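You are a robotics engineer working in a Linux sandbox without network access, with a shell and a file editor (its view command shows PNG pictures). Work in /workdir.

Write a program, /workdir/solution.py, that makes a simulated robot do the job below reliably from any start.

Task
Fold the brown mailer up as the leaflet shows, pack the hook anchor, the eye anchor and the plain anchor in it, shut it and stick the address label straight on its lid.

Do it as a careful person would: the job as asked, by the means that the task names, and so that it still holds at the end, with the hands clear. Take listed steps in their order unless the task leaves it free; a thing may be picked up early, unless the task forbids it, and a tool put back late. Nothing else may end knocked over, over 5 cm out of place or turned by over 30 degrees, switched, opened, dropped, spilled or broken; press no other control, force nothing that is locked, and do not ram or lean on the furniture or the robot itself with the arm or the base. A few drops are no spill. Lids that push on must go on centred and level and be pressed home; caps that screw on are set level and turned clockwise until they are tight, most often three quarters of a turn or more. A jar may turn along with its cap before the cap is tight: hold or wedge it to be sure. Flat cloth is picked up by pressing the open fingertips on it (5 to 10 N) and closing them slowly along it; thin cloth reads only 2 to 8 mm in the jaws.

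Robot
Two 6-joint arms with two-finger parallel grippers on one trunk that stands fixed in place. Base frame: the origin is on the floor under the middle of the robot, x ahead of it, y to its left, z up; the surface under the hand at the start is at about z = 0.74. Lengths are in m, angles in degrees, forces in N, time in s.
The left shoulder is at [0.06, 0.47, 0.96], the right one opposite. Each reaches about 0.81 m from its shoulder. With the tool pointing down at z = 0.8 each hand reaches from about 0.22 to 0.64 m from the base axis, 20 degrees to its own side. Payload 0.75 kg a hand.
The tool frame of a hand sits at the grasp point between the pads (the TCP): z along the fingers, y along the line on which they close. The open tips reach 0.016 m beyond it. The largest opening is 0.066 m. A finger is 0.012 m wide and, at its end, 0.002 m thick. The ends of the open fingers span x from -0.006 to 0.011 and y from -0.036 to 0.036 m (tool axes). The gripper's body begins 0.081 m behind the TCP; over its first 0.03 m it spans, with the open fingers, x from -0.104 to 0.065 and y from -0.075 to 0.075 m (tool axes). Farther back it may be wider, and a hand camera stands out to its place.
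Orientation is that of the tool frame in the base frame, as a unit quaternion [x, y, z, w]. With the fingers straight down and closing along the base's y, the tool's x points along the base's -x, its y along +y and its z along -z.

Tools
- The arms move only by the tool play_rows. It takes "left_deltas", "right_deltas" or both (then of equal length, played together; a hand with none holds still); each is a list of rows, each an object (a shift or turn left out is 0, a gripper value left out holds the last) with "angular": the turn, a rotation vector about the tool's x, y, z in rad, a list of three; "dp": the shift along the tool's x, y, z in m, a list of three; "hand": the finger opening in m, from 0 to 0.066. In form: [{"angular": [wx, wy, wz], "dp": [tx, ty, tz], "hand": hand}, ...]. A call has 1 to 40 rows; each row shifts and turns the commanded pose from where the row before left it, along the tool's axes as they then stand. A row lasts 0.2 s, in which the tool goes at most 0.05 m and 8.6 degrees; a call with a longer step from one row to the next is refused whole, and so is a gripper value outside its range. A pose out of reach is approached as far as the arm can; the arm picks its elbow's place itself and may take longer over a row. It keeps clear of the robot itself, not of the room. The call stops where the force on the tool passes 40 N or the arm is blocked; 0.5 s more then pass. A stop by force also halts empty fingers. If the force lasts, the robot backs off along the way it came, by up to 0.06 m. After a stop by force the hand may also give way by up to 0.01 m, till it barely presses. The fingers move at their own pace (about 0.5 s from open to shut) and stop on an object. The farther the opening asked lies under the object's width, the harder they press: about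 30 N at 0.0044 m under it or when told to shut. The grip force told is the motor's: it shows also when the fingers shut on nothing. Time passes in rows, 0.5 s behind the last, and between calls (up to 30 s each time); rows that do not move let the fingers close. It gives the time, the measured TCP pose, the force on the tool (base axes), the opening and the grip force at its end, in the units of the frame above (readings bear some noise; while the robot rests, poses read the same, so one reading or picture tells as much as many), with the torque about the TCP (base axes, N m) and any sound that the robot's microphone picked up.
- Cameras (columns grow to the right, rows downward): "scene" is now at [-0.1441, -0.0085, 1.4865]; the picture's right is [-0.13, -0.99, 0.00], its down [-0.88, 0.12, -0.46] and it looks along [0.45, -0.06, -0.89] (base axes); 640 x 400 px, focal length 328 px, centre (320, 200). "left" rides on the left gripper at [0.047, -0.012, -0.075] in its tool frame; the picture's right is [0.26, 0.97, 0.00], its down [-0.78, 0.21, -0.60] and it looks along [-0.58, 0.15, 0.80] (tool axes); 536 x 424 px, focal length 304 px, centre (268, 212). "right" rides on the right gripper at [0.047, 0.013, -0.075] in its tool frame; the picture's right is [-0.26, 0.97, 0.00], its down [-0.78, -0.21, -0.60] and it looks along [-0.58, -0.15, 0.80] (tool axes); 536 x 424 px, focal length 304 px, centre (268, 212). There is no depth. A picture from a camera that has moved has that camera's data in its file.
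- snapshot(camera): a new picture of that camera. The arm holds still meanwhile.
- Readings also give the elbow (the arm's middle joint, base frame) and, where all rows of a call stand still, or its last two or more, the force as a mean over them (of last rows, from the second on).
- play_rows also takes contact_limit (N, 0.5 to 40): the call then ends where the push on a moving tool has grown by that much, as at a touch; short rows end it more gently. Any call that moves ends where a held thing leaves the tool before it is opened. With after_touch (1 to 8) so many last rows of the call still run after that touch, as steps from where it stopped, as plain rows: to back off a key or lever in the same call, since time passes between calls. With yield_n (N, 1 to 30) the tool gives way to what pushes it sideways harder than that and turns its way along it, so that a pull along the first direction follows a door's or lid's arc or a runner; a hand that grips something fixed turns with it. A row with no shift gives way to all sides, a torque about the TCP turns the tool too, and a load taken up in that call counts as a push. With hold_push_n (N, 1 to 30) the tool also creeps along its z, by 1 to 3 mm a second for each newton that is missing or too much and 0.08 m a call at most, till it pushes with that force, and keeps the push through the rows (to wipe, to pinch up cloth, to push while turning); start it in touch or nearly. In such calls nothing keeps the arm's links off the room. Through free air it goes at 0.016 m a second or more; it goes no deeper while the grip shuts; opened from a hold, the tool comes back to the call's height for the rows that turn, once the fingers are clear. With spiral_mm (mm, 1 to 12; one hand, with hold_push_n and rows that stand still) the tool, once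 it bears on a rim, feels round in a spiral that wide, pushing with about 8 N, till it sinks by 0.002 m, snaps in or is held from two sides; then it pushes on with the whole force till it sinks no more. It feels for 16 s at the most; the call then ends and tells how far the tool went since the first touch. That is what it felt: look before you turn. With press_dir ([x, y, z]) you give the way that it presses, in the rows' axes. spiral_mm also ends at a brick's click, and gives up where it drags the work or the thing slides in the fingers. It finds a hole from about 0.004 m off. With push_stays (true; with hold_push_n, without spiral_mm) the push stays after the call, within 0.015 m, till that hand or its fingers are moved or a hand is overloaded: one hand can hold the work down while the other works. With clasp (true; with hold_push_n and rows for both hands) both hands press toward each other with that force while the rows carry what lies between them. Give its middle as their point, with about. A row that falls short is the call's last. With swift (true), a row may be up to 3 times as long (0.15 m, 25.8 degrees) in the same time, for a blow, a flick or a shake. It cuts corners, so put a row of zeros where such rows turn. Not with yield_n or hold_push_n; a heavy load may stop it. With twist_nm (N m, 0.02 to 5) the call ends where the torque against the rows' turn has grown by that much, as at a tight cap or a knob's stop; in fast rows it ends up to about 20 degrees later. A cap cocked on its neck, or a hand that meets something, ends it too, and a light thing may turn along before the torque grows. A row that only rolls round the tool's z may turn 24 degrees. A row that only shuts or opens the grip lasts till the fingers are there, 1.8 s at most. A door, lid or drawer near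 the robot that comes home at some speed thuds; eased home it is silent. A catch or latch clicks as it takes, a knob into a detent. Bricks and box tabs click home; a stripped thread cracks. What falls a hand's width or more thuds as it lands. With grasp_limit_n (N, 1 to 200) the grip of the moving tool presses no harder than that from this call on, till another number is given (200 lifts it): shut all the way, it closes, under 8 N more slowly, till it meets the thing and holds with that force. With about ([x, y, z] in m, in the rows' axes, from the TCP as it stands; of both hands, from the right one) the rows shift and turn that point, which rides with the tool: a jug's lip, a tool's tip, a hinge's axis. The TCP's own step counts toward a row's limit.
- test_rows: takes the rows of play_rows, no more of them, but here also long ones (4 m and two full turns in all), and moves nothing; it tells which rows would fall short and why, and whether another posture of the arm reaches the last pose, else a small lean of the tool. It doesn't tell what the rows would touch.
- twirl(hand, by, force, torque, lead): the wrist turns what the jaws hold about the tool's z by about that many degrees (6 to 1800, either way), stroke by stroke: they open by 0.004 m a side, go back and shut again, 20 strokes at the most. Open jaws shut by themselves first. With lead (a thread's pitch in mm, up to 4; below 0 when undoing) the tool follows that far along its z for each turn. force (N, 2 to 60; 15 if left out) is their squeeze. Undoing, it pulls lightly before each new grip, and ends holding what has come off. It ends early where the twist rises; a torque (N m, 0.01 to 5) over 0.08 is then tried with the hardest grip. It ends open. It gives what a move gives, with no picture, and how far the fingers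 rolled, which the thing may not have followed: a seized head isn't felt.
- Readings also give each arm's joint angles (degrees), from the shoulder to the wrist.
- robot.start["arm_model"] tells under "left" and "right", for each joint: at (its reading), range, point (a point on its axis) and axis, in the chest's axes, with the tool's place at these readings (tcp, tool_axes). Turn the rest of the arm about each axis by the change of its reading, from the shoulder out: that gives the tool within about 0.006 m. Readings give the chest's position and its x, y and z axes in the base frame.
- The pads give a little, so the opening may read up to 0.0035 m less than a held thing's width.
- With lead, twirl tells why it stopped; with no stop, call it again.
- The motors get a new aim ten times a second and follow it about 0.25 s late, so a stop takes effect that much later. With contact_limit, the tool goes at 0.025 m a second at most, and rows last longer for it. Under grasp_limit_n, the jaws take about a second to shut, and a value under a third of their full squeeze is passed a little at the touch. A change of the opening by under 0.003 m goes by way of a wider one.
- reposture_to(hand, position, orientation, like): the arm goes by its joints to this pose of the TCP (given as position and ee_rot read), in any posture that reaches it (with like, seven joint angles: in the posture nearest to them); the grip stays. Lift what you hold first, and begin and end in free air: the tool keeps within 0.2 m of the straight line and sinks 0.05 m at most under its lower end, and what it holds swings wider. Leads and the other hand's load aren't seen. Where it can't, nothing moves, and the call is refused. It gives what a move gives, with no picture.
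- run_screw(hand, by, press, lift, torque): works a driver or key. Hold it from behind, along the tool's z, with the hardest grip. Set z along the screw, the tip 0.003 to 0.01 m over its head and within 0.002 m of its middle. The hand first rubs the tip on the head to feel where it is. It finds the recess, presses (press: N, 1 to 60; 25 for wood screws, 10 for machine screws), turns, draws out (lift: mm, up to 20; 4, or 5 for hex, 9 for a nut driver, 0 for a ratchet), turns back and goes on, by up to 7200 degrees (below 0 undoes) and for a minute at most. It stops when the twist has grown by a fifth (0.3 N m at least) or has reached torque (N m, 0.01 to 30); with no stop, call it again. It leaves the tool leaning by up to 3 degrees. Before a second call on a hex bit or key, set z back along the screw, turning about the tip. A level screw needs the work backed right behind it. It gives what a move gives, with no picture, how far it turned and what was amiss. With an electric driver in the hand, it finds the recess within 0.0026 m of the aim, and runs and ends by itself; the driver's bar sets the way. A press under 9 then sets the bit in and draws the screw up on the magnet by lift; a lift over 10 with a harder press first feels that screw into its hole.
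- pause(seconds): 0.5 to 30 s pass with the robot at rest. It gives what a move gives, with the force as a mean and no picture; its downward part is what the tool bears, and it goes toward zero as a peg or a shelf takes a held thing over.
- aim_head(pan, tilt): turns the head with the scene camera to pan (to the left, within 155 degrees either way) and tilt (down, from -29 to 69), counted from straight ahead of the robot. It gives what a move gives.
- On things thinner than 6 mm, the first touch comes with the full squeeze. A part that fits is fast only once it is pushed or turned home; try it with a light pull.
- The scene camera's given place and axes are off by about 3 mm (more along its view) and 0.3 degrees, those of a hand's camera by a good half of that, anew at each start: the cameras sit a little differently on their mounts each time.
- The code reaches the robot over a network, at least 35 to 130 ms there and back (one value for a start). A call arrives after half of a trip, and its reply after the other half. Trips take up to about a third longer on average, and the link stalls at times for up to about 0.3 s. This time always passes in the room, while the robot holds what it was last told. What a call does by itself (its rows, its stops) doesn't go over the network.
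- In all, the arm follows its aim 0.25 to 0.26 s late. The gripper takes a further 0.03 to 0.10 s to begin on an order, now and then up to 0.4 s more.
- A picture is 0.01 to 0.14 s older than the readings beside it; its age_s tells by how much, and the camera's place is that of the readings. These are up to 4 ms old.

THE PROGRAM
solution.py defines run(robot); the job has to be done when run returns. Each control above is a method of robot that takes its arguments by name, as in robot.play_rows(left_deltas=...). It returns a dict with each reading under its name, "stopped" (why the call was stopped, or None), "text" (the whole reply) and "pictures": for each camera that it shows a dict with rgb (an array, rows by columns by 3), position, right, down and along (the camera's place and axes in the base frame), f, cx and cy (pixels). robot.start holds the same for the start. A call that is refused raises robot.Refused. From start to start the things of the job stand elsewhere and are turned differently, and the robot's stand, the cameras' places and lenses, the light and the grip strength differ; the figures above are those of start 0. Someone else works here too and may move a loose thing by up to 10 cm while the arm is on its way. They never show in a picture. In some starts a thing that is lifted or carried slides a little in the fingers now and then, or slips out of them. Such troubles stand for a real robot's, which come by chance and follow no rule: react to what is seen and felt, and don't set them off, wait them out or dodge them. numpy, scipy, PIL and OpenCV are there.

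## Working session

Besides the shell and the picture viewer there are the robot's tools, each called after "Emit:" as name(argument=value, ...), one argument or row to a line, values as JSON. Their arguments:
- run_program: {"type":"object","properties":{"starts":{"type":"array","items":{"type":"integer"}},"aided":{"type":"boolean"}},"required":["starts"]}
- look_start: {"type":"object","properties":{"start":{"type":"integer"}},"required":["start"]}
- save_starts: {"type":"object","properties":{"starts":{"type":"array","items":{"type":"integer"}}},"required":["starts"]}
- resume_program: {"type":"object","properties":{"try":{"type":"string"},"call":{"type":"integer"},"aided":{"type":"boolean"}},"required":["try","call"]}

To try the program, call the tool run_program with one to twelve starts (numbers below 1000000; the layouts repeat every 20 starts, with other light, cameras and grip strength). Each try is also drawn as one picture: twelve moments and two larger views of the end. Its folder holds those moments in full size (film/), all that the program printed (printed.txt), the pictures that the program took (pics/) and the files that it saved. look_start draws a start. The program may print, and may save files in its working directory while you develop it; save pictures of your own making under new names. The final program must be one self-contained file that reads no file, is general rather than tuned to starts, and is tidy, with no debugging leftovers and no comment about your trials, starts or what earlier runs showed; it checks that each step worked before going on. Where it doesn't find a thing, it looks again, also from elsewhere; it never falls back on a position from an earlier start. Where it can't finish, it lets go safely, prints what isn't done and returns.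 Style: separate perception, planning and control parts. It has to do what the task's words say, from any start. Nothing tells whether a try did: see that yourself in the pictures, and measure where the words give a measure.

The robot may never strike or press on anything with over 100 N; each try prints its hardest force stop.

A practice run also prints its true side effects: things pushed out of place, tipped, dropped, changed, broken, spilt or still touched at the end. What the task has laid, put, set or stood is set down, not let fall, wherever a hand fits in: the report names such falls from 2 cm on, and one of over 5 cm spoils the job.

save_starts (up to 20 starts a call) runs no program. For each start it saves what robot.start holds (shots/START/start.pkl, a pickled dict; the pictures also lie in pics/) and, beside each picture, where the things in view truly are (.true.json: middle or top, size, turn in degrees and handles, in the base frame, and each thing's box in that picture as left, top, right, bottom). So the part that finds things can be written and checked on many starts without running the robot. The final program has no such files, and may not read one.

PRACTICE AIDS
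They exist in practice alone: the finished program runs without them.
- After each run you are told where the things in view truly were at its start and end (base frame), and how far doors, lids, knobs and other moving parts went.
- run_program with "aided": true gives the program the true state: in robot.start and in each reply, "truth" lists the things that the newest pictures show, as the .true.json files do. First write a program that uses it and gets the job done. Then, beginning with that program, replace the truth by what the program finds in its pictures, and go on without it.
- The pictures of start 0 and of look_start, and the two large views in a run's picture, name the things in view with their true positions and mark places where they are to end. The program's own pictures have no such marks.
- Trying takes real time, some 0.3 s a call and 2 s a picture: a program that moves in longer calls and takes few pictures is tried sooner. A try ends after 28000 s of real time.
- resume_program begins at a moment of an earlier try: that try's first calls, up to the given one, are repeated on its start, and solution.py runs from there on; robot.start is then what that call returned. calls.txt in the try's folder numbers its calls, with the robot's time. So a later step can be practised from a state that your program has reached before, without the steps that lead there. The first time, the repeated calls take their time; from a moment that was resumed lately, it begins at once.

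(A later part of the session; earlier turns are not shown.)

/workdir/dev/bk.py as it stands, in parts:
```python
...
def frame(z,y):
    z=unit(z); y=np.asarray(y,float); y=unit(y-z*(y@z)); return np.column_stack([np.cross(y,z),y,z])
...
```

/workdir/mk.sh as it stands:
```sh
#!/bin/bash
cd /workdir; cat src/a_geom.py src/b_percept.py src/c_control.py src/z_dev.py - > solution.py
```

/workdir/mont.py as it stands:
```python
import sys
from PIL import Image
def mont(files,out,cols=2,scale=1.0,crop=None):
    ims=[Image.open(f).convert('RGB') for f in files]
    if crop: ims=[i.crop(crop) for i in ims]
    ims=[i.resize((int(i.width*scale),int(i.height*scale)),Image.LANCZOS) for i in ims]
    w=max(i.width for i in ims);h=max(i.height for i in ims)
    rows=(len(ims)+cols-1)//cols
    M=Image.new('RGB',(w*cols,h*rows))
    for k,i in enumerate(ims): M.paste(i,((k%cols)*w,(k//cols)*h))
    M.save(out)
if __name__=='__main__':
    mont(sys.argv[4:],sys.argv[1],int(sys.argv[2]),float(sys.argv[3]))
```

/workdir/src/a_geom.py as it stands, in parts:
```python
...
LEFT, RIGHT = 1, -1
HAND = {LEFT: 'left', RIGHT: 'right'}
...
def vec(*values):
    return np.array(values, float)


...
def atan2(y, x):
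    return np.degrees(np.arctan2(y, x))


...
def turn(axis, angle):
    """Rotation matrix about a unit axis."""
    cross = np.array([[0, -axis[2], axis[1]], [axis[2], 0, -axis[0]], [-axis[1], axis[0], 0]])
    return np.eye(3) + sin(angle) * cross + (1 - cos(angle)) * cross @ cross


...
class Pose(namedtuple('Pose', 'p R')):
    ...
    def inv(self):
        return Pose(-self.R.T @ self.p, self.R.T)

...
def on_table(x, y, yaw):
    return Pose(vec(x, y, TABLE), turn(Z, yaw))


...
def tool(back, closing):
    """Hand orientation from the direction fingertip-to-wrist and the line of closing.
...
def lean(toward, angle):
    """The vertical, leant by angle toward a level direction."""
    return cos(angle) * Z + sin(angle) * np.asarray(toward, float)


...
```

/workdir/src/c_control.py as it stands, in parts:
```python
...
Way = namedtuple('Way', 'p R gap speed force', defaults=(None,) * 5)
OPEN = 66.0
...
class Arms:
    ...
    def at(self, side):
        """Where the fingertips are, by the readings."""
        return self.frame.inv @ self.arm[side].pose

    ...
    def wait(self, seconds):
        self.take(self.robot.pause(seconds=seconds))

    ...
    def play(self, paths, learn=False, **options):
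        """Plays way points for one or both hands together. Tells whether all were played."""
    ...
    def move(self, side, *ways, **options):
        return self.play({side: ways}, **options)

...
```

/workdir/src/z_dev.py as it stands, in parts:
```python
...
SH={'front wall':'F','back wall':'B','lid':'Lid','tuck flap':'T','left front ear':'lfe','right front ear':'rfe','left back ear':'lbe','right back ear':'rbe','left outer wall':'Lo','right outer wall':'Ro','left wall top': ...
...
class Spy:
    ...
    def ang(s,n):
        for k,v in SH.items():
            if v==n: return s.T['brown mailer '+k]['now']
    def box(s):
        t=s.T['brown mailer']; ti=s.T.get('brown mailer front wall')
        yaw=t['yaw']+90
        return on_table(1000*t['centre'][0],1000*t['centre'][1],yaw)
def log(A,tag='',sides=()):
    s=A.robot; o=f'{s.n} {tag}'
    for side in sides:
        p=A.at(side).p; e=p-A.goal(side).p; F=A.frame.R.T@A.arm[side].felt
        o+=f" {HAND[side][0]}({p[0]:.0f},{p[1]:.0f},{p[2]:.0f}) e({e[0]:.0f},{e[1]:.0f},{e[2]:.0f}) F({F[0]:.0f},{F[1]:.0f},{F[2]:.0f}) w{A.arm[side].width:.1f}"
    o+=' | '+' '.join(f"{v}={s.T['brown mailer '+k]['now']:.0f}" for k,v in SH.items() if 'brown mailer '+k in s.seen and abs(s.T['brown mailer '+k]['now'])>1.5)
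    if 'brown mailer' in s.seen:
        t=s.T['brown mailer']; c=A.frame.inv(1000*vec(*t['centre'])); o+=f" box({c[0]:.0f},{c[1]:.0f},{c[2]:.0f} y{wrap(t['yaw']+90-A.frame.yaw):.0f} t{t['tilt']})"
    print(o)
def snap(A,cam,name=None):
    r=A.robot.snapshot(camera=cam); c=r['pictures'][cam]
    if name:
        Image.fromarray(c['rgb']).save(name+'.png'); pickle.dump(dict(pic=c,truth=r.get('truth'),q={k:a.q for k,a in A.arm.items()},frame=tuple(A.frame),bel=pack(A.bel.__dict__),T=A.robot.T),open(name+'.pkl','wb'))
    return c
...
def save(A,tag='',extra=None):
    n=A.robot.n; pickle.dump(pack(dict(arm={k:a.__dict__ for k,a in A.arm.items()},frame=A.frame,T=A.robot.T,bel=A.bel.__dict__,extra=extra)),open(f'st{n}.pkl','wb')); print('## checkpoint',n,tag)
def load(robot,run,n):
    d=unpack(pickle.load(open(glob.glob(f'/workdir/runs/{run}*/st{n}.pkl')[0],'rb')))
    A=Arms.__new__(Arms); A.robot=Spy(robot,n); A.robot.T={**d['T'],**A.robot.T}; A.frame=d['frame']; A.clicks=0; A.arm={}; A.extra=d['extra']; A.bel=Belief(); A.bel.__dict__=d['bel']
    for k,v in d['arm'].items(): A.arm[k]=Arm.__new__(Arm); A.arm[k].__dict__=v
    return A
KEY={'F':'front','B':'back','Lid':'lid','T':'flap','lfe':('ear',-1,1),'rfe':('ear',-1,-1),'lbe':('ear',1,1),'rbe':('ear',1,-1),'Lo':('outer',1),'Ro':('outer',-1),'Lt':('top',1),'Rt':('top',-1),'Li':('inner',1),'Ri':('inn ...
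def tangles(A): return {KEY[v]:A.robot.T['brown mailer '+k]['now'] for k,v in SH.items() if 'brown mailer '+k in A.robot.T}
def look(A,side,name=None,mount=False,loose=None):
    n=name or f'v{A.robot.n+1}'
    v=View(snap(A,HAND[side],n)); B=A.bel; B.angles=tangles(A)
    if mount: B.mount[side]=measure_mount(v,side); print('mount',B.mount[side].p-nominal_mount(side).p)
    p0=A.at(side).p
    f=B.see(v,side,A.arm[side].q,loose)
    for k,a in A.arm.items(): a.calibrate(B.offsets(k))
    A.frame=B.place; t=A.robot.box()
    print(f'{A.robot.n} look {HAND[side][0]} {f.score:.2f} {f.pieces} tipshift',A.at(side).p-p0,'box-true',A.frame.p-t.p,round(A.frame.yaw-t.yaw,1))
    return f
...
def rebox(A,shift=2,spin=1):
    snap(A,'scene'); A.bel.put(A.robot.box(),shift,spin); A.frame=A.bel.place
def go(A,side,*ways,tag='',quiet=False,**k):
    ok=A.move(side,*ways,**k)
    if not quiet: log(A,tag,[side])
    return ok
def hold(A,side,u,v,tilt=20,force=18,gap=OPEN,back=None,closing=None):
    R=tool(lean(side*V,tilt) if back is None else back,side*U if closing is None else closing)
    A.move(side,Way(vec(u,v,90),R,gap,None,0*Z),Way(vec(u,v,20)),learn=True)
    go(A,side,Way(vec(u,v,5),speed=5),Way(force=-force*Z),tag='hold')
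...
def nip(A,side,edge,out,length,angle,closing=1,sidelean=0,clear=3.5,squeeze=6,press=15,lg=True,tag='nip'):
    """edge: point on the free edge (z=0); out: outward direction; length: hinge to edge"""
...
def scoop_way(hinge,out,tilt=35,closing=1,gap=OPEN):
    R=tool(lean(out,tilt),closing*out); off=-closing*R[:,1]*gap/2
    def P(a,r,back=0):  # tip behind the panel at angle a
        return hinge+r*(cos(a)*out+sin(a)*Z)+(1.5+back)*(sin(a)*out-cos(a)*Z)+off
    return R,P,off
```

```bash
cd /workdir; python3 mont.py v/a.png 2 1.0 runs/021*/pinch.png runs/021*/s150.png runs/021*/r150.png runs/021*/end.png; python3 - <<'E'
import pickle
for n in ('s150','r150','end'):
    d=pickle.load(open(f'/workdir/runs/021_start18/{n}.pkl','rb'))
    print(n,[(t['name'][13:],t.get('now')) for t in d['truth'] if 'mailer' in t['name']])
E
```

```text
s150 [('', None), ('inside', None), ('right back ear', -26.6), ('left wall top', 1.3), ('left outer wall', -0.2), ('left inner wall', 0.0), ('right outer wall', 0.0), ('right wall top', -0.1), ('left back ear', -19.0), ('left lid wing', -0.9), ('left front ear', 0.3), ('right inner wall', -0.0)]
r150 [('', None), ('inside', None), ('right back ear', -26.7), ('left wall top', 1.3), ('left outer wall', -0.2), ('left inner wall', 0.0), ('right outer wall', 0.0), ('right wall top', -0.1), ('left back ear', -19.1), ('left lid wing', -0.9), ('left front ear', 0.3), ('right inner wall', -0.0)]
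end [('', None), ('inside', None), ('left wall top', 1.3), ('left outer wall', -0.1), ('left inner wall', 0.0), ('right back ear', -0.8), ('left front ear', 0.4), ('right lid wing', 0.3), ('right wall top', -0.1), ('right inner wall', -0.0), ('left back ear', -6.9), ('right outer wall', 0.0)]
```

View /workdir/v/a.png

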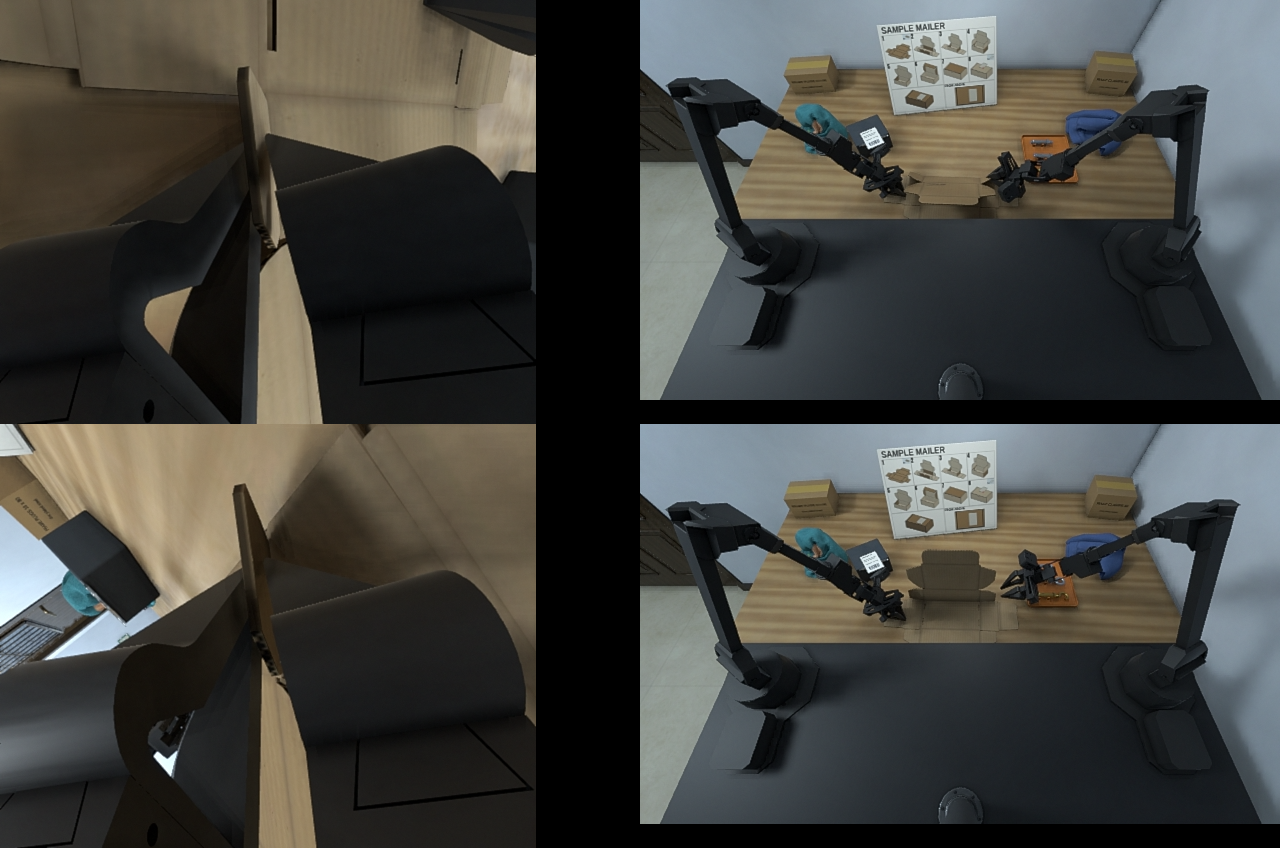

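```bash
cd /workdir; python3 - <<'E'
s=open('src/z_dev.py').read()
s=s.replace("""def tangles(A): return {KEY[v]:A.robot.T['brown mailer '+k]['now'] for k,v in SH.items() if 'brown mailer '+k in A.robot.T}
""","""def tangles(A):
    d={KEY[v]:A.robot.T['brown mailer '+k]['now'] for k,v in SH.items() if 'brown mailer '+k in A.robot.T}
    for wall,end in (('front',-1),('back',1)):
        for sd in ('left','right'):
            n=f'brown mailer {sd} {wall} ear'
            if n in A.robot.seen and f'brown mailer {wall} wall' not in A.robot.seen:
                ax=A.robot.box().R.T@vec(*A.robot.T[n]['axis']); k=end*(1 if sd=='left' else -1)
                d[wall]=atan2(k*ax[2],k*end*ax[0]); A.robot.T.setdefault(f'brown mailer {wall} wall',{})['now']=d[wall]
    return d
""")
s=s.replace("""    o+=' | '+' '.join(f"{v}={s.T['brown mailer '+k]['now']:.0f}" for k,v in SH.items() if 'brown mailer '+k in s.seen and abs(s.T['brown mailer '+k]['now'])>1.5)""",
"""    d=tangles(A)
    o+=' | '+' '.join(f"{v}{'=' if 'brown mailer '+k in s.seen else '~'}{d[KEY[v]]:.0f}" for k,v in SH.items() if abs(d.get(KEY[v],0))>1.5)""")
s+='''
def drag2(A,target,force=10,pts=None,speed=8,tilt=20):
    pts=pts or {s:vec(0,s*120,3) for s in HAND}
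    R={s:tool(lean(s*V,tilt),V) for s in HAND}
    A.play({s:[Way(pts[s]+70*Z,R[s],0,None,0*Z),Way(pts[s]+12*Z)] for s in HAND},learn=True,grasp_limit_n=200)
    A.play({s:[Way(pts[s],speed=4),Way(force=-force*Z)] for s in HAND}); log(A,'press',HAND)
    rel=A.frame.inv@target; n=max(1,int(abs(rel.yaw)/5))
    A.play({s:[Way(k*rel.p*[1,1,0]+turn(Z,k*rel.yaw)@pts[s],speed=speed) for k in np.linspace(0,1,n+1)[1:]] for s in HAND})
    A.frame=target; log(A,'dragged',HAND)
    A.play({s:[Way(force=0*Z),Way(pts[s]+70*Z,speed=20)] for s in HAND}); rebox(A)
'''
open('src/z_dev.py','w').write(s)
E
./mk.sh <<'E'
def run(robot):
    A=load(robot,'018',12)
    drag2(A,on_table(350,0,-20))
    drag2(A,on_table(365,10,0),force=5)
    save(A,'P1')
    A.move(LEFT,Way(vec(0,200,150)))
    nip(A,RIGHT,vec(-114.6,-40,0),-U,58,38,closing=-1,tag='front',lg=False)
    rebox(A); save(A,'nipped')
    A.move(RIGHT,Way(vec(-90,-60,110)))
    hold(A,LEFT,30,50,gap=0,back=lean(V,35),closing=V)
    side=RIGHT; out=-U; hinge=vec(-56.5,-40,1.5)
    R,P,off=scoop_way(hinge,out,12,-1,gap=30)
    s=hinge+64*out+off
    A.move(side,Way(s+60*Z,R,30,None,0*Z),Way(s+25*Z),learn=True)
    look(A,side)
    go(A,side,Way(s+3*Z,R,speed=8),Way(hinge+53*out+off+3*Z,speed=3),tag='under')
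    for aa in (((20,50),(30,48),(45,46)),((60,44),(75,42),(90,42)),((105,42),(120,42),(135,42)),((150,42),)):
        go(A,side,*[Way(P(a,r),speed=6) for a,r in aa],tag=str(aa[-1]))
    A.wait(6); snap(A,'scene','s150'); log(A,'held')
    go(A,side,*[Way(P(a,42),speed=10) for a in (130,110,90,75)],Way(P(75,42)+60*Z),tag='out'); snap(A,'scene','end'); log(A,'rest'); save(A)
E
```

```text
(no output)
```

Emit:
resume_program(
  try="018_start18",
  call=12,
  aided=true,
)

```text
start 18: the program ran to its end; ended at 75 s after 34 calls; force stops 1, the hardest at 40 N; side effects: parcel is still touched; picture: runs/022_start18/film.png
truly, at the start (base frame, m): brown mailer middle [0.323, -0.007, 0.741], turned -89.0 degrees; hook anchor middle [0.396, -0.319, 0.755], turned -90.0 degrees; brown mailer inside top [0.327, -0.006, 0.743], turned -89.0 degrees; eye anchor middle [0.461, -0.319, 0.755], turned -90.0 degrees; plain anchor middle [0.527, -0.3, 0.756], turned -90.0 degrees; address label middle [0.493, 0.302, 0.815], turned -59.0 degrees; brown mailer left outer wall middle [0.321, 0.121, 0.741], turned to -0.0 degrees (shut 90.0, open 0.0); brown mailer left wall top middle [0.321, 0.153, 0.741], turned to 0.0 degrees (shut 90.0, open 0.0); brown mailer left back ear middle [0.406, 0.114, 0.741], turned to 0.0 degrees (shut 90.0, open 0.0); brown mailer left inner wall middle [0.321, 0.185, 0.741], turned to 0.0 degrees (shut 90.0, open 0.0); brown mailer left front ear middle [0.237, 0.112, 0.741], turned to -0.0 degrees (shut 90.0, open 0.0); brown mailer back wall middle [0.408, -0.006, 0.741], turned to -0.0 degrees (shut 90.0, open 0.0); brown mailer front wall middle [0.237, -0.007, 0.741], turned to 0.0 degrees (shut 90.0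, open 0.0); brown mailer left lid wing middle [0.492, 0.104, 0.741], turned to 0.0 degrees (shut 90.0, open 0.0); brown mailer lid middle [0.492, -0.005, 0.741], turned to -0.0 degrees (shut 90.0, open 0.0); brown mailer right inner wall middle [0.325, -0.198, 0.741], turned to 0.0 degrees (shut 90.0, open 0.0)
truly, at the end (base frame, m): brown mailer middle [0.376, 0.013, 0.741], turned -91.0 degrees; hook anchor middle [0.395, -0.322, 0.755], turned -89.0 degrees; brown mailer inside top [0.38, 0.013, 0.743], turned -91.0 degrees; eye anchor middle [0.46, -0.321, 0.755], turned -89.0 degrees; address label middle [0.493, 0.302, 0.815], turned -59.0 degrees; brown mailer left outer wall middle [0.379, 0.141, 0.742], turned to 0.6 degrees (shut 90.0, open 0.0); brown mailer back wall middle [0.462, 0.011, 0.742], turned to 0.1 degrees (shut 90.0, open 0.0); brown mailer left back ear middle [0.463, 0.131, 0.742], turned to 0.5 degrees (shut 90.0, open 0.0); brown mailer left wall top middle [0.38, 0.173, 0.742], turned to 0.1 degrees (shut 90.0, open 0.0); brown mailer front wall middle [0.291, 0.015, 0.742], turned to 0.7 degrees (shut 90.0, open 0.0); brown mailer left front ear middle [0.295, 0.135, 0.742], turned to 0.5 degrees (shut 90.0, open 0.0); brown mailer left inner wall middle [0.381, 0.205, 0.742], turned to -0.1 degrees (shut 90.0, open 0.0); brown mailer right front ear middle [0.289, -0.104, 0.742], turned to 0.6 degrees (shut 90.0, open 0.0); brown mailer left lid wing middle [0.549, 0.118, 0.742], turned to 0.1 degrees (shut 90.0, open 0.0); brown mailer lid middle [0.546, 0.009, 0.742], turned to -0.0 degrees (shut 90.0, open 0.0); brown mailer right outer wall middle [0.373, -0.114, 0.742], turned to 0.2 degrees (shut 90.0, open 0.0)
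truly, parts that move: brown mailer left outer wall turns from 90 (shut) to 0 (open) degrees: -0 at the start, -0 to 0.6 on the way, 0.6 at the end; brown mailer left wall top turns from 90 (shut) to 0 (open) degrees: 0 at the start, 0 to 1.1 on the way, 0.1 at the end; brown mailer left back ear turns from 90 (shut) to 0 (open) degrees: 0 at the start, 0 to 0.5 on the way, 0.5 at the end; brown mailer left inner wall turns from 90 (shut) to 0 (open) degrees: 0 at the start, -0.1 to 0 on the way, -0.1 at the end; brown mailer left front ear turns from 90 (shut) to 0 (open) degrees: -0 at the start, -0 to 0.5 on the way, 0.5 at the end; brown mailer back wall turns from 90 (shut) to 0 (open) degrees: -0 at the start, -0.2 to 0.1 on the way, 0.1 at the end; brown mailer front wall turns from 90 (shut) to 0 (open) degrees: 0 at the start, 0 to 0.7 on the way, 0.7 at the end; brown mailer left lid wing turns from 90 (shut) to 0 (open) degrees: 0 at the start, 0 to 0.2 on the way, 0.1 at the end
14 press l(-2,119,3) e(-2,-1,0) F(-4,-1,10) w0.0 r(-4,-120,4) e(-4,-0,1) F(-3,1,10) w0.1 |  box(-0,2,1 y1 t0)
15 dragged l(-10,110,4) e(-10,-10,0) F(-18,3,22) w0.0 r(17,-126,4) e(17,-6,1) F(2,-12,16) w0.1 |  box(5,-5,1 y9 t0)
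19 press l(0,124,3) e(0,4,0) F(-10,6,11) w0.0 r(3,-124,4) e(3,-4,1) F(-2,-6,10) w0.1 |  box(0,0,1 y0 t0)
20 dragged l(6,122,4) e(6,2,1) F(8,-6,0) w0.0 r(-6,-118,4) e(-6,2,1) F(-10,-7,11) w0.1 |  box(-3,0,1 y-5 t0)
## checkpoint 22 P1
25 look r 0.73 90 tipshift [ 1.4  0.8 -0.4] box-true [ 0.1 -1.5  0.3] -0.2
27 touch r(-88,-40,3) e(-3,-0,2) F(-4,-9,11) w66.0 |  box(-0,1,2 y0 t0)
28 squeeze r(-89,-40,3) e(-6,0,2) F(-4,-3,16) w55.5 |  box(-2,1,2 y0 t0)
29 lift r(-58,-52,4) e(18,-12,-19) F(-6,-3,10) w0.0 |  box(-3,-4,2 y1 t0)
30 top r(-58,-52,4) e(18,-12,-19) F(-6,-3,10) w0.0 |  box(-3,-4,2 y1 t0)
  !! 31 stopped in row 3 (right hand): the force on the tool passed its limit at 40 N (the readings are from after the []
31 free r(-66,-47,19) e(0,0,0) F(-2,-2,2) w52.4 |  box(11,2,2 y3 t0)
## checkpoint 32 nipped
35 hold l(29,49,4) e(-1,-1,-1) F(4,-7,16) w0.0 |  box(3,3,1 y1 t0)
37 look r 0.78 38 tipshift [-3.4  0.4 -0.1] box-true [ 0.8 -2.9  0.2] -0.6
38 under r(-92,-38,10) e(3,2,2) F(-5,-10,2) w29.8 |  box(-1,3,1 y1 t0)
39 (45, 46) r(-72,-40,36) e(3,0,-0) F(-1,-0,-7) w29.8 |  box(-1,3,1 y1 t0)
40 (90, 42) r(-41,-39,49) e(3,1,3) F(-6,-9,1) w29.8 |  box(-1,3,1 y1 t0)
41 (135, 42) r(-11,-39,38) e(2,1,2) F(-6,-11,2) w29.8 |  box(-1,3,1 y1 t0)
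42 (150, 42) r(-4,-39,29) e(2,1,2) F(-7,-9,2) w29.8 |  box(-1,3,1 y1 t0)
44 held |  box(-1,3,1 y1 t0)
45 out r(-51,-39,107) e(3,1,2) F(1,1,-5) w29.8 |  box(-1,3,1 y1 t0)
46 rest |  box(-1,3,1 y1 t0)
## checkpoint 46
```

```bash
cd /workdir; cat >> src/z_dev.py <<'E'
def tips(A,side,tag=''):
    p=A.at(side); w=A.arm[side].width; a,b=p.p+p.R[:,1]*w/2,p.p-p.R[:,1]*w/2
    print(f'{A.robot.n} {tag} tips',a.round(1),b.round(1),'w',round(w,1),'F',(A.frame.R.T@A.arm[side].felt).round(0))
E
./mk.sh <<'E'
def run(robot):
    A=load(robot,'022',22)
    A.move(LEFT,Way(vec(0,200,150)))
    side=RIGHT; edge=vec(-114.6,-40,0); out=-U; closing=-1; clear=3
    ax=np.cross(out,Z)
    def R(a): return turn(ax,a)@tool(Z,closing*out)
    def P(a,w,z=0): return heel+turn(ax,a)@out*w/2+z*Z
    heel=edge+(clear-OPEN)*out+3*Z
    A.move(side,Way(P(-3,OPEN,60),R(-3),OPEN,None,0*Z),Way(P(-3,OPEN,14)),learn=True,grasp_limit_n=5)
    look(A,side)
    A.move(side,Way(P(-3,OPEN,8),R(-3)),learn=True); tips(A,side,'low')
    A.move(side,Way(P(-3,OPEN,1),speed=3)); tips(A,side,'1')
    A.move(side,Way(force=-5*Z)); tips(A,side,'5N')
    A.move(side,Way(force=-10*Z)); tips(A,side,'10N')
    A.move(side,Way(force=-18*Z)); tips(A,side,'18N')
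    for a in (-6,-4,-2,0,2,-1.5):
        A.move(side,Way(P(a,OPEN,0),R(a))); tips(A,side,f'a={a}')
    A.arm[side].gap=0
    A.move(side,Way(P(-1.5,63,0)),Way(),Way(),Way()); tips(A,side,'squeeze')
    for a in (5,12,20,30,38):
        A.move(side,*[Way(P(b,63),R(b)) for b in (a-4,a)]); tips(A,side,f'a={a}')
    log(A,'top',[side])
E
```

```text
(no output)
```

Emit:
resume_program(
  try="022_start18",
  call=22,
  aided=true,
)

```text
start 18: the program ran to its end; ended at 55 s after 20 calls; force stops 0; side effects: parcel is still touched; picture: runs/023_start18/film.png
truly, at the start (base frame, m): brown mailer middle [0.323, -0.007, 0.741], turned -89.0 degrees; hook anchor middle [0.396, -0.319, 0.755], turned -90.0 degrees; brown mailer inside top [0.327, -0.006, 0.743], turned -89.0 degrees; eye anchor middle [0.461, -0.319, 0.755], turned -90.0 degrees; plain anchor middle [0.527, -0.3, 0.756], turned -90.0 degrees; address label middle [0.493, 0.302, 0.815], turned -59.0 degrees; brown mailer left outer wall middle [0.321, 0.121, 0.741], turned to -0.0 degrees (shut 90.0, open 0.0); brown mailer left wall top middle [0.321, 0.153, 0.741], turned to 0.0 degrees (shut 90.0, open 0.0); brown mailer left back ear middle [0.406, 0.114, 0.741], turned to 0.0 degrees (shut 90.0, open 0.0); brown mailer left inner wall middle [0.321, 0.185, 0.741], turned to 0.0 degrees (shut 90.0, open 0.0); brown mailer left front ear middle [0.237, 0.112, 0.741], turned to -0.0 degrees (shut 90.0, open 0.0); brown mailer back wall middle [0.408, -0.006, 0.741], turned to -0.0 degrees (shut 90.0, open 0.0); brown mailer front wall middle [0.237, -0.007, 0.741], turned to 0.0 degrees (shut 90.0, open 0.0); brown mailer left lid wing middle [0.492, 0.104,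 0.741], turned to 0.0 degrees (shut 90.0, open 0.0); brown mailer lid middle [0.492, -0.005, 0.741], turned to -0.0 degrees (shut 90.0, open 0.0); brown mailer right inner wall middle [0.325, -0.198, 0.741], turned to 0.0 degrees (shut 90.0, open 0.0)
truly, at the end (base frame, m): brown mailer middle [0.358, 0.003, 0.742], turned -93.0 degrees; hook anchor middle [0.395, -0.322, 0.755], turned -89.0 degrees; brown mailer inside top [0.362, 0.003, 0.743], turned -93.0 degrees; eye anchor middle [0.46, -0.321, 0.755], turned -89.0 degrees; address label middle [0.493, 0.302, 0.815], turned -59.0 degrees; brown mailer front wall middle [0.273, 0.008, 0.742], turned to 0.3 degrees (shut 90.0, open 0.0); brown mailer right front ear middle [0.267, -0.112, 0.742], turned to 0.1 degrees (shut 90.0, open 0.0); brown mailer right outer wall middle [0.351, -0.124, 0.742], turned to 0.5 degrees (shut 90.0, open 0.0); brown mailer right wall top middle [0.349, -0.157, 0.742], turned to 0.7 degrees (shut 90.0, open 0.0); brown mailer back wall middle [0.444, -0.002, 0.742], turned to -0.0 degrees (shut 90.0, open 0.0); brown mailer right back ear middle [0.435, -0.121, 0.742], turned to 0.2 degrees (shut 90.0, open 0.0); brown mailer right inner wall middle [0.347, -0.188, 0.743], turned to -0.1 degrees (shut 90.0, open 0.0); brown mailer left inner wall middle [0.369, 0.194, 0.742], turned to -0.0 degrees (shut 90.0, open 0.0); brown mailer left front ear middle [0.281, 0.127, 0.742], turned to 0.1 degrees (shut 90.0, open 0.0); brown mailer left wall top middle [0.367, 0.163, 0.742], turned to 0.5 degrees (shut 90.0, open 0.0); brown mailer left outer wall middle [0.365, 0.13, 0.742], turned to 0.0 degrees (shut 90.0, open 0.0)
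truly, parts that move: brown mailer left outer wall turns from 90 (shut) to 0 (open) degrees: -0 at the start, -0 to 0.3 on the way, 0 at the end; brown mailer left wall top turns from 90 (shut) to 0 (open) degrees: 0 at the start, 0 to 1.1 on the way, 0.5 at the end; brown mailer left back ear turns from 90 (shut) to 0 (open) degrees: 0 at the start, 0 to 0.1 on the way, 0.1 at the end; brown mailer left inner wall turns from 90 (shut) to 0 (open) degrees: 0 at the start, 0 to 0 on the way, -0 at the end; brown mailer left front ear turns from 90 (shut) to 0 (open) degrees: -0 at the start, -0 to 0.1 on the way, 0.1 at the end; brown mailer back wall turns from 90 (shut) to 0 (open) degrees: -0 at the start, -0 to -0 on the way, -0 at the end; brown mailer front wall turns from 90 (shut) to 0 (open) degrees: 0 at the start, 0 to 11.3 on the way, 0.3 at the end; brown mailer left lid wing turns from 90 (shut) to 0 (open) degrees: 0 at the start, 0 to 0 on the way, 0 at the end
25 look r 0.70 96 tipshift [2.1 3.7 0.2] box-true [ 0.4 -2.7  0.4] 0.3
26 low tips [-54.5 -39.6   8.4] [-120.2  -40.2    5.3] w 65.8 F [0. 4. 1.]
27 1 tips [-53.3 -41.4   5.1] [-119.1  -41.5    2. ] w 65.8 F [-4. -9.  9.]
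28 5N tips [-53.3 -41.4   5.1] [-119.1  -41.5    2. ] w 65.8 F [-4. -7.  9.]
29 10N tips [-53.3 -41.3   5. ] [-119.1  -41.4    1.9] w 65.8 F [-1.  1. 14.]
30 18N tips [-53.4 -41.6   5. ] [-119.1  -41.3    1.9] w 65.8 F [-3. -3. 20.]
31 a=-6 tips [-53.9 -42.6   7.6] [-119.5  -41.5    2. ] w 65.8 F [ 0. -0. 21.]
32 a=-4 tips [-53.6 -41.7   5.8] [-119.3  -41.3    2. ] w 65.8 F [ -6. -15.  27.]
33 a=-2 tips [-53.5 -41.5   4.5] [-119.3  -41.4    2.1] w 65.8 F [ -7. -13.  23.]
34 a=0 tips [-53.2 -41.6   4.3] [-118.5  -41.5    3.7] w 65.3 F [ -9. -14.  23.]
35 a=2 tips [-53.2 -41.3   4.4] [-118.3  -41.6    6.1] w 65.1 F [ -9. -13.  24.]
36 a=-1.5 tips [-52.7 -41.1   4.4] [-118.3  -41.2    2.3] w 65.6 F [ 1.  4. 14.]
37 squeeze tips [-52.8 -41.1   4.5] [-113.3  -41.3    2.5] w 60.5 F [-4. -8. 19.]
38 a=5 tips [-52.8 -41.4   4.3] [-112.8  -41.6    8.2] w 60.1 F [-10. -12.  23.]
39 a=12 tips [-51.  -41.    4.3] [-110.   -42.7   14. ] w 59.8 F [-10.  -9.  22.]
40 a=20 tips [-51.1 -41.4   4.3] [-85.9 -43.1  13.9] w 36.1 F [-1. -1. 17.]
41 a=30 tips [-52.1 -47.    4.9] [-61.3 -47.4   8.8] w 10.0 F [-5. -1. 14.]
42 a=38 tips [-53.9 -51.5   4.5] [-53.9 -51.5   4.5] w 0.0 F [-6. -1. 15.]
42 top r(-54,-52,5) e(22,-12,-18) F(-6,-1,15) w0.0 |  box(-4,-4,2 y2 t0)
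```

```bash
cd /workdir; ./mk.sh <<'E'
def run(robot):
    A=load(robot,'022',22)
    A.move(LEFT,Way(vec(0,200,150)))
    side=RIGHT; edge=vec(-114.6,-40,0); out=-U; closing=-1; clear=2.5
    ax=np.cross(out,Z)
    def R(a): return turn(ax,a)@tool(Z,closing*out)
    def P(a,w,z=0): return heel+turn(ax,a)@out*w/2+z*Z
    heel=edge+(clear-OPEN)*out+3*Z
    A.move(side,Way(P(-2,OPEN,60),R(-2),OPEN,None,0*Z),Way(P(-2,OPEN,14)),learn=True,grasp_limit_n=12)
    look(A,side)
    A.move(side,Way(P(-2,OPEN,8),R(-2)),learn=True); tips(A,side,'low')
    A.move(side,Way(P(-1.8,OPEN,1),R(-1.8),speed=3),Way(force=-24*Z)); tips(A,side,'press')
    A.arm[side].gap=0
    A.move(side,Way(P(-1.5,62,0)),Way(),Way(),Way()); tips(A,side,'squeeze')
    for a in (8,16,24,32,40):
        A.move(side,*[Way(P(b,62),R(b)) for b in (a-4,a)]); tips(A,side,f'a={a}'); log(A)
    A.wait(3); tips(A,side,'wait')
    A.arm[side].gap=OPEN
    go(A,side,Way(),Way(),Way(force=0*Z),Way(P(40,62,25)+5*out,speed=8),Way(P(40,62,80)),tag='free',grasp_limit_n=200)
    rebox(A); log(A); save(A)
E
```

```text
(no output)
```

Emit:
resume_program(
  try="022_start18",
  call=22,
  aided=true,
)

```text
start 18: the program ran to its end; ended at 53 s after 14 calls; force stops 1, the hardest at 47 N; side effects: parcel is still touched; picture: runs/024_start18/film.png
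truly, at the start (base frame, m): brown mailer middle [0.323, -0.007, 0.741], turned -89.0 degrees; hook anchor middle [0.396, -0.319, 0.755], turned -90.0 degrees; brown mailer inside top [0.327, -0.006, 0.743], turned -89.0 degrees; eye anchor middle [0.461, -0.319, 0.755], turned -90.0 degrees; plain anchor middle [0.527, -0.3, 0.756], turned -90.0 degrees; address label middle [0.493, 0.302, 0.815], turned -59.0 degrees; brown mailer left outer wall middle [0.321, 0.121, 0.741], turned to -0.0 degrees (shut 90.0, open 0.0); brown mailer left wall top middle [0.321, 0.153, 0.741], turned to 0.0 degrees (shut 90.0, open 0.0); brown mailer left back ear middle [0.406, 0.114, 0.741], turned to 0.0 degrees (shut 90.0, open 0.0); brown mailer left inner wall middle [0.321, 0.185, 0.741], turned to 0.0 degrees (shut 90.0, open 0.0); brown mailer left front ear middle [0.237, 0.112, 0.741], turned to -0.0 degrees (shut 90.0, open 0.0); brown mailer back wall middle [0.408, -0.006, 0.741], turned to -0.0 degrees (shut 90.0, open 0.0); brown mailer front wall middle [0.237, -0.007, 0.741], turned to 0.0 degrees (shut 90.0, open 0.0); brown mailer left lid wing middle [0.492, 0.104, 0.741], turned to 0.0 degrees (shut 90.0, open 0.0); brown mailer lid middle [0.492, -0.005, 0.741], turned to -0.0 degrees (shut 90.0, open 0.0); brown mailer right inner wall middle [0.325, -0.198, 0.741], turned to 0.0 degrees (shut 90.0, open 0.0)
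truly, at the end (base frame, m): brown mailer middle [0.363, 0.001, 0.742], turned -93.0 degrees; hook anchor middle [0.395, -0.322, 0.755], turned -89.0 degrees; brown mailer inside top [0.367, 0.0, 0.743], turned -93.0 degrees; address label middle [0.493, 0.302, 0.815], turned -59.0 degrees; brown mailer front wall middle [0.278, 0.005, 0.742], turned to 0.9 degrees (shut 90.0, open 0.0); brown mailer right front ear middle [0.273, -0.115, 0.742], turned to 0.4 degrees (shut 90.0, open 0.0); brown mailer right outer wall middle [0.357, -0.127, 0.742], turned to 0.6 degrees (shut 90.0, open 0.0); brown mailer right wall top middle [0.356, -0.159, 0.742], turned to 0.3 degrees (shut 90.0, open 0.0); brown mailer back wall middle [0.449, -0.003, 0.742], turned to 0.1 degrees (shut 90.0, open 0.0); brown mailer right inner wall middle [0.354, -0.191, 0.743], turned to -0.2 degrees (shut 90.0, open 0.0); brown mailer right back ear middle [0.442, -0.123, 0.742], turned to 0.3 degrees (shut 90.0, open 0.0); brown mailer left inner wall middle [0.372, 0.192, 0.742], turned to -0.0 degrees (shut 90.0, open 0.0); brown mailer left front ear middle [0.285, 0.124, 0.742], turned to 0.2 degrees (shut 90.0, open 0.0); brown mailer left wall top middle [0.37, 0.16, 0.742], turned to 0.3 degrees (shut 90.0, open 0.0); brown mailer left outer wall middle [0.369, 0.128, 0.742], turned to 0.4 degrees (shut 90.0, open 0.0); brown mailer left back ear middle [0.453, 0.116, 0.742], turned to 0.5 degrees (shut 90.0, open 0.0)
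truly, parts that move: brown mailer left outer wall turns from 90 (shut) to 0 (open) degrees: -0 at the start, -0 to 0.4 on the way, 0.4 at the end; brown mailer left wall top turns from 90 (shut) to 0 (open) degrees: 0 at the start, 0 to 1 on the way, 0.3 at the end; brown mailer left back ear turns from 90 (shut) to 0 (open) degrees: 0 at the start, 0 to 0.5 on the way, 0.5 at the end; brown mailer left inner wall turns from 90 (shut) to 0 (open) degrees: 0 at the start, -0.1 to 0 on the way, -0 at the end; brown mailer left front ear turns from 90 (shut) to 0 (open) degrees: -0 at the start, -0 to 0.2 on the way, 0.2 at the end; brown mailer back wall turns from 90 (shut) to 0 (open) degrees: -0 at the start, -0 to 0.1 on the way, 0.1 at the end; brown mailer front wall turns from 90 (shut) to 0 (open) degrees: 0 at the start, 0 to 8.5 on the way, 0.9 at the end; brown mailer left lid wing turns from 90 (shut) to 0 (open) degrees: 0 at the start, 0 to 0 on the way, 0 at the end
25 look r 0.72 95 tipshift [ 2.1  2.8 -0.1] box-true [ 0.4 -1.9  0.4] 0.2
26 low tips [-53.5 -39.5   8.7] [-119.3  -39.8    6.7] w 65.8 F [-1.  0.  3.]
27 press tips [-52.8 -39.7   4. ] [-118.4  -40.2    1.8] w 65.6 F [-4. -4. 23.]
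28 squeeze tips [-52.8 -39.7   4.1] [-113.6  -40.3    1.9] w 60.8 F [-3. -4. 23.]
29 a=8 tips [-51.5 -39.8   4. ] [-111.5  -41.6   10.2] w 60.4 F [-11.  -9.  27.]
29  | F=8 box(0,3,1 y1 t0)
30 a=16 tips [-50.  -40.    4.1] [-86.  -42.5  11. ] w 36.7 F [-5. -1. 21.]
30  |  box(1,3,1 y2 t0)
31 a=24 tips [-50.3 -43.    4.2] [-66.9 -44.2   9. ] w 17.3 F [-4.  1. 19.]
31  |  box(2,1,2 y2 t0)
32 a=32 tips [-51.3 -49.4   4. ] [-51.4 -49.4   4. ] w 0.1 F [-5. -0. 18.]
32  |  box(-1,-5,2 y2 t0)
33 a=40 tips [-50.8 -51.2   4.2] [-50.9 -51.2   4.3] w 0.1 F [-8. -0. 22.]
33  |  box(-1,-6,1 y2 t0)
34 wait tips [-50.8 -51.6   4.2] [-50.9 -51.6   4.2] w 0.1 F [-8.  1. 22.]
  !! 35 stopped in row 2 (right hand): the force on the tool passed its limit at 47 N (the readings are from after the []
35 free r(-59,-52,11) e(0,0,0) F(6,7,-3) w22.2 |  box(1,-6,1 y2 t0)
36  |  box(0,0,2 y0 t0)
## checkpoint 36
```

```bash
cd /workdir; ./mk.sh <<'E'
def run(robot):
    A=load(robot,'022',22)
    A.move(LEFT,Way(vec(0,200,150)))
    for edge,sq in ((vec(-114.6,-40,0),8),(vec(-106,0,0),8)):
        side=RIGHT; out=-U; closing=-1; clear=2.5
        ax=np.cross(out,Z)
        def R(a): return turn(ax,a)@tool(Z,closing*out)
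        def P(a,w,z=0): return heel+turn(ax,a)@out*w/2+z*Z
        heel=edge+(clear-OPEN)*out+3*Z
        A.move(side,Way(P(-2,OPEN,40),R(-2),OPEN,None,0*Z),Way(P(-2,OPEN,14)),learn=True,grasp_limit_n=sq)
        look(A,side)
        A.move(side,Way(P(-2,OPEN,8),R(-2)),learn=True)
        A.move(side,Way(P(-2.5,OPEN,1),R(-2.5),speed=3),Way(force=-18*Z)); tips(A,side,'press')
        A.arm[side].gap=0
        A.move(side,Way(P(-2.5,62,0)),Way(),Way(),Way()); tips(A,side,'squeeze')
        for a in (2,6,9,12,14,16,19,22,26):
            A.move(side,Way(P(a,62),R(a))); tips(A,side,f"a={a} F={A.robot.ang('F')} g={A.robot.last['right_grip_force']}")
            if A.arm[side].width<50: break
        A.move(side,Way(force=0*Z),Way(P(a,62,25),speed=8),Way(gap=OPEN),grasp_limit_n=200)
        rebox(A)
E
```

```text
(no output)
```

Emit:
resume_program(
  try="022_start18",
  call=22,
  aided=true,
)

```text
start 18: the program ran to its end; ended at 60 s after 22 calls; force stops 1, the hardest at 40 N; side effects: parcel front is still touched; picture: runs/025_start18/film.png
truly, at the start (base frame, m): brown mailer middle [0.323, -0.007, 0.741], turned -89.0 degrees; hook anchor middle [0.396, -0.319, 0.755], turned -90.0 degrees; brown mailer inside top [0.327, -0.006, 0.743], turned -89.0 degrees; eye anchor middle [0.461, -0.319, 0.755], turned -90.0 degrees; plain anchor middle [0.527, -0.3, 0.756], turned -90.0 degrees; address label middle [0.493, 0.302, 0.815], turned -59.0 degrees; brown mailer left outer wall middle [0.321, 0.121, 0.741], turned to -0.0 degrees (shut 90.0, open 0.0); brown mailer left wall top middle [0.321, 0.153, 0.741], turned to 0.0 degrees (shut 90.0, open 0.0); brown mailer left back ear middle [0.406, 0.114, 0.741], turned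 to 0.0 degrees (shut 90.0, open 0.0); brown mailer left inner wall middle [0.321, 0.185, 0.741], turned to 0.0 degrees (shut 90.0, open 0.0); brown mailer left front ear middle [0.237, 0.112, 0.741], turned to -0.0 degrees (shut 90.0, open 0.0); brown mailer back wall middle [0.408, -0.006, 0.741], turned to -0.0 degrees (shut 90.0, open 0.0); brown mailer front wall middle [0.237, -0.007, 0.741], turned to 0.0 degrees (shut 90.0, open 0.0); brown mailer left lid wing middle [0.492, 0.104, 0.741], turned to 0.0 degrees (shut 90.0, open 0.0); brown mailer lid middle [0.492, -0.005, 0.741], turned to -0.0 degrees (shut 90.0, open 0.0); brown mailer right inner wall middle [0.325, -0.198, 0.741], turned to 0.0 degrees (shut 90.0, open 0.0)
truly, at the end (base frame, m): brown mailer middle [0.352, 0.006, 0.742], turned -93.0 degrees; hook anchor middle [0.395, -0.322, 0.755], turned -89.0 degrees; brown mailer inside top [0.356, 0.006, 0.743], turned -93.0 degrees; plain anchor middle [0.526, -0.301, 0.756], turned -89.0 degrees; address label middle [0.493, 0.302, 0.815], turned -59.0 degrees; brown mailer front wall middle [0.267, 0.011, 0.742], turned to 0.0 degrees (shut 90.0, open 0.0); brown mailer right front ear middle [0.26, -0.108, 0.742], turned to 0.3 degrees (shut 90.0, open 0.0); brown mailer left front ear middle [0.275, 0.131, 0.742], turned to 0.2 degrees (shut 90.0, open 0.0); brown mailer right outer wall middle [0.344, -0.121, 0.742], turned to 0.4 degrees (shut 90.0, open 0.0); brown mailer left outer wall middle [0.359, 0.133, 0.742], turned to 0.6 degrees (shut 90.0, open 0.0); brown mailer back wall middle [0.437, 0.001, 0.742], turned to -0.0 degrees (shut 90.0, open 0.0); brown mailer left inner wall middle [0.363, 0.197, 0.743], turned to -0.1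 degrees (shut 90.0, open 0.0); brown mailer right wall top middle [0.342, -0.153, 0.742], turned to 0.6 degrees (shut 90.0, open 0.0); brown mailer left wall top middle [0.361, 0.166, 0.742], turned to 0.5 degrees (shut 90.0, open 0.0); brown mailer right back ear middle [0.428, -0.118, 0.742], turned to 0.3 degrees (shut 90.0, open 0.0); brown mailer left back ear middle [0.443, 0.121, 0.742], turned to 0.3 degrees (shut 90.0, open 0.0)
truly, parts that move: brown mailer left outer wall turns from 90 (shut) to 0 (open) degrees: -0 at the start, -0 to 0.6 on the way, 0.6 at the end; brown mailer left wall top turns from 90 (shut) to 0 (open) degrees: 0 at the start, 0 to 1 on the way, 0.5 at the end; brown mailer left back ear turns from 90 (shut) to 0 (open) degrees: 0 at the start, 0 to 0.3 on the way, 0.3 at the end; brown mailer left inner wall turns from 90 (shut) to 0 (open) degrees: 0 at the start, -0.1 to 0 on the way, -0.1 at the end; brown mailer left front ear turns from 90 (shut) to 0 (open) degrees: -0 at the start, -0 to 0.2 on the way, 0.2 at the end; brown mailer back wall turns from 90 (shut) to 0 (open) degrees: -0 at the start, -0.1 to -0 on the way, -0 at the end; brown mailer front wall turns from 90 (shut) to 0 (open) degrees: 0 at the start, 0 to 14 on the way, 0 at the end; brown mailer left lid wing turns from 90 (shut) to 0 (open) degrees: 0 at the start, 0 to 0 on the way, 0 at the end
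25 look r 0.73 90 tipshift [ 1.8  1.9 -0.6] box-true [ 0.7 -1.1  0.3] 0.2
27 press tips [-50.5 -40.1   4. ] [-116.1  -39.7    1.1] w 65.7 F [-0.  1. 14.]
28 squeeze tips [-54.4 -39.8   3.6] [-115.3  -39.7    1.2] w 61.0 F [-1.  3. 16.]
29 a=2 F=4.0 g=7.3 tips [-54.4 -39.9   3.5] [-115.1  -40.2    5.1] w 60.7 F [-8. -8. 21.]
30 a=6 F=7.2 g=6.2 tips [-53.3 -39.7   3.6] [-113.9  -40.8    8.5] w 60.8 F [-8. -9. 19.]
31 a=9 F=10.0 g=5.8 tips [-53.  -39.4   3.5] [-112.7  -40.9   11.1] w 60.2 F [-9. -9. 21.]
32 a=12 F=12.3 g=5.9 tips [-51.8 -39.    3.7] [-111.1  -41.1   13.8] w 60.2 F [-10. -11.  22.]
33 a=14 F=14.0 g=5.2 tips [-51.3 -39.    3.7] [-110.3  -41.4   15.6] w 60.2 F [-11.  -9.  22.]
34 a=16 F=0.4 g=0.0 tips [-51.7 -39.7   3.8] [-91.8 -41.8  12.6] w 41.1 F [-5. -3. 17.]
38 look r 0.74 105 tipshift [-0.9  0.4 -0.3] box-true [ 1.2 -1.4  0.3] -0.5
40 press tips [-39.3  -1.5   6.3] [-104.8   -1.1    3.6] w 65.6 F [ 2.  2. 18.]
41 squeeze tips [-55.   -0.1   5. ] [-104.2   -0.5    3.4] w 49.2 F [-3. -4. 19.]
42 a=2 F=0.1 g=0.0 tips [-60.2   0.4   3.4] [-90.8  -0.3   4.1] w 30.6 F [-4. -3. 21.]
  !! 43 stopped in row 2 (right hand): the force on the tool passed its limit at 40 N (the readings are from after the []
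```

```bash
cd /workdir; ./mk.sh <<'E'
def run(robot):
    A=load(robot,'022',22)
    A.move(LEFT,Way(vec(0,200,150)))
    for edge,sq in ((vec(-114.6,-40,0),8),):
        side=RIGHT; out=-U; closing=-1; clear=2.5
        ax=np.cross(out,Z)
        def R(a): return turn(ax,a)@tool(Z,closing*out)
        def P(a,w,z=0): return heel+turn(ax,a)@out*w/2+z*Z
        heel=edge+(clear-OPEN)*out+3*Z
        A.move(side,Way(P(-2,OPEN,40),R(-2),OPEN,None,0*Z),Way(P(-2,OPEN,14)),learn=True,grasp_limit_n=sq)
        look(A,side)
        A.move(side,Way(P(-2,OPEN,8),R(-2)),learn=True)
        A.move(side,Way(P(-2.5,OPEN,1),R(-2.5),speed=3),Way(force=-18*Z)); tips(A,side,'press')
        A.arm[side].gap=0
        A.move(side,Way(P(-2.5,62,0)),Way(),Way(),Way()); tips(A,side,'squeeze'); snap(A,'right','n0')
        A.move(side,Way(P(5,62),R(5)),Way(P(10,62),R(10))); snap(A,'right','n10')
        A.wait(8); tips(A,side,f"wait F={A.robot.ang('F')} g={A.robot.last['right_grip_force']}"); save(A)
        for a in (11,12,13,14,15,16,17,18,19,20):
            A.move(side,Way(P(a,62),R(a))); tips(A,side,f"a={a} F={A.robot.ang('F')} g={A.robot.last['right_grip_force']} T={A.robot.last['right_torque']}"); snap(A,'right',f'n{a}')
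            if A.arm[side].width<55: break
E
```

```text
(no output)
```

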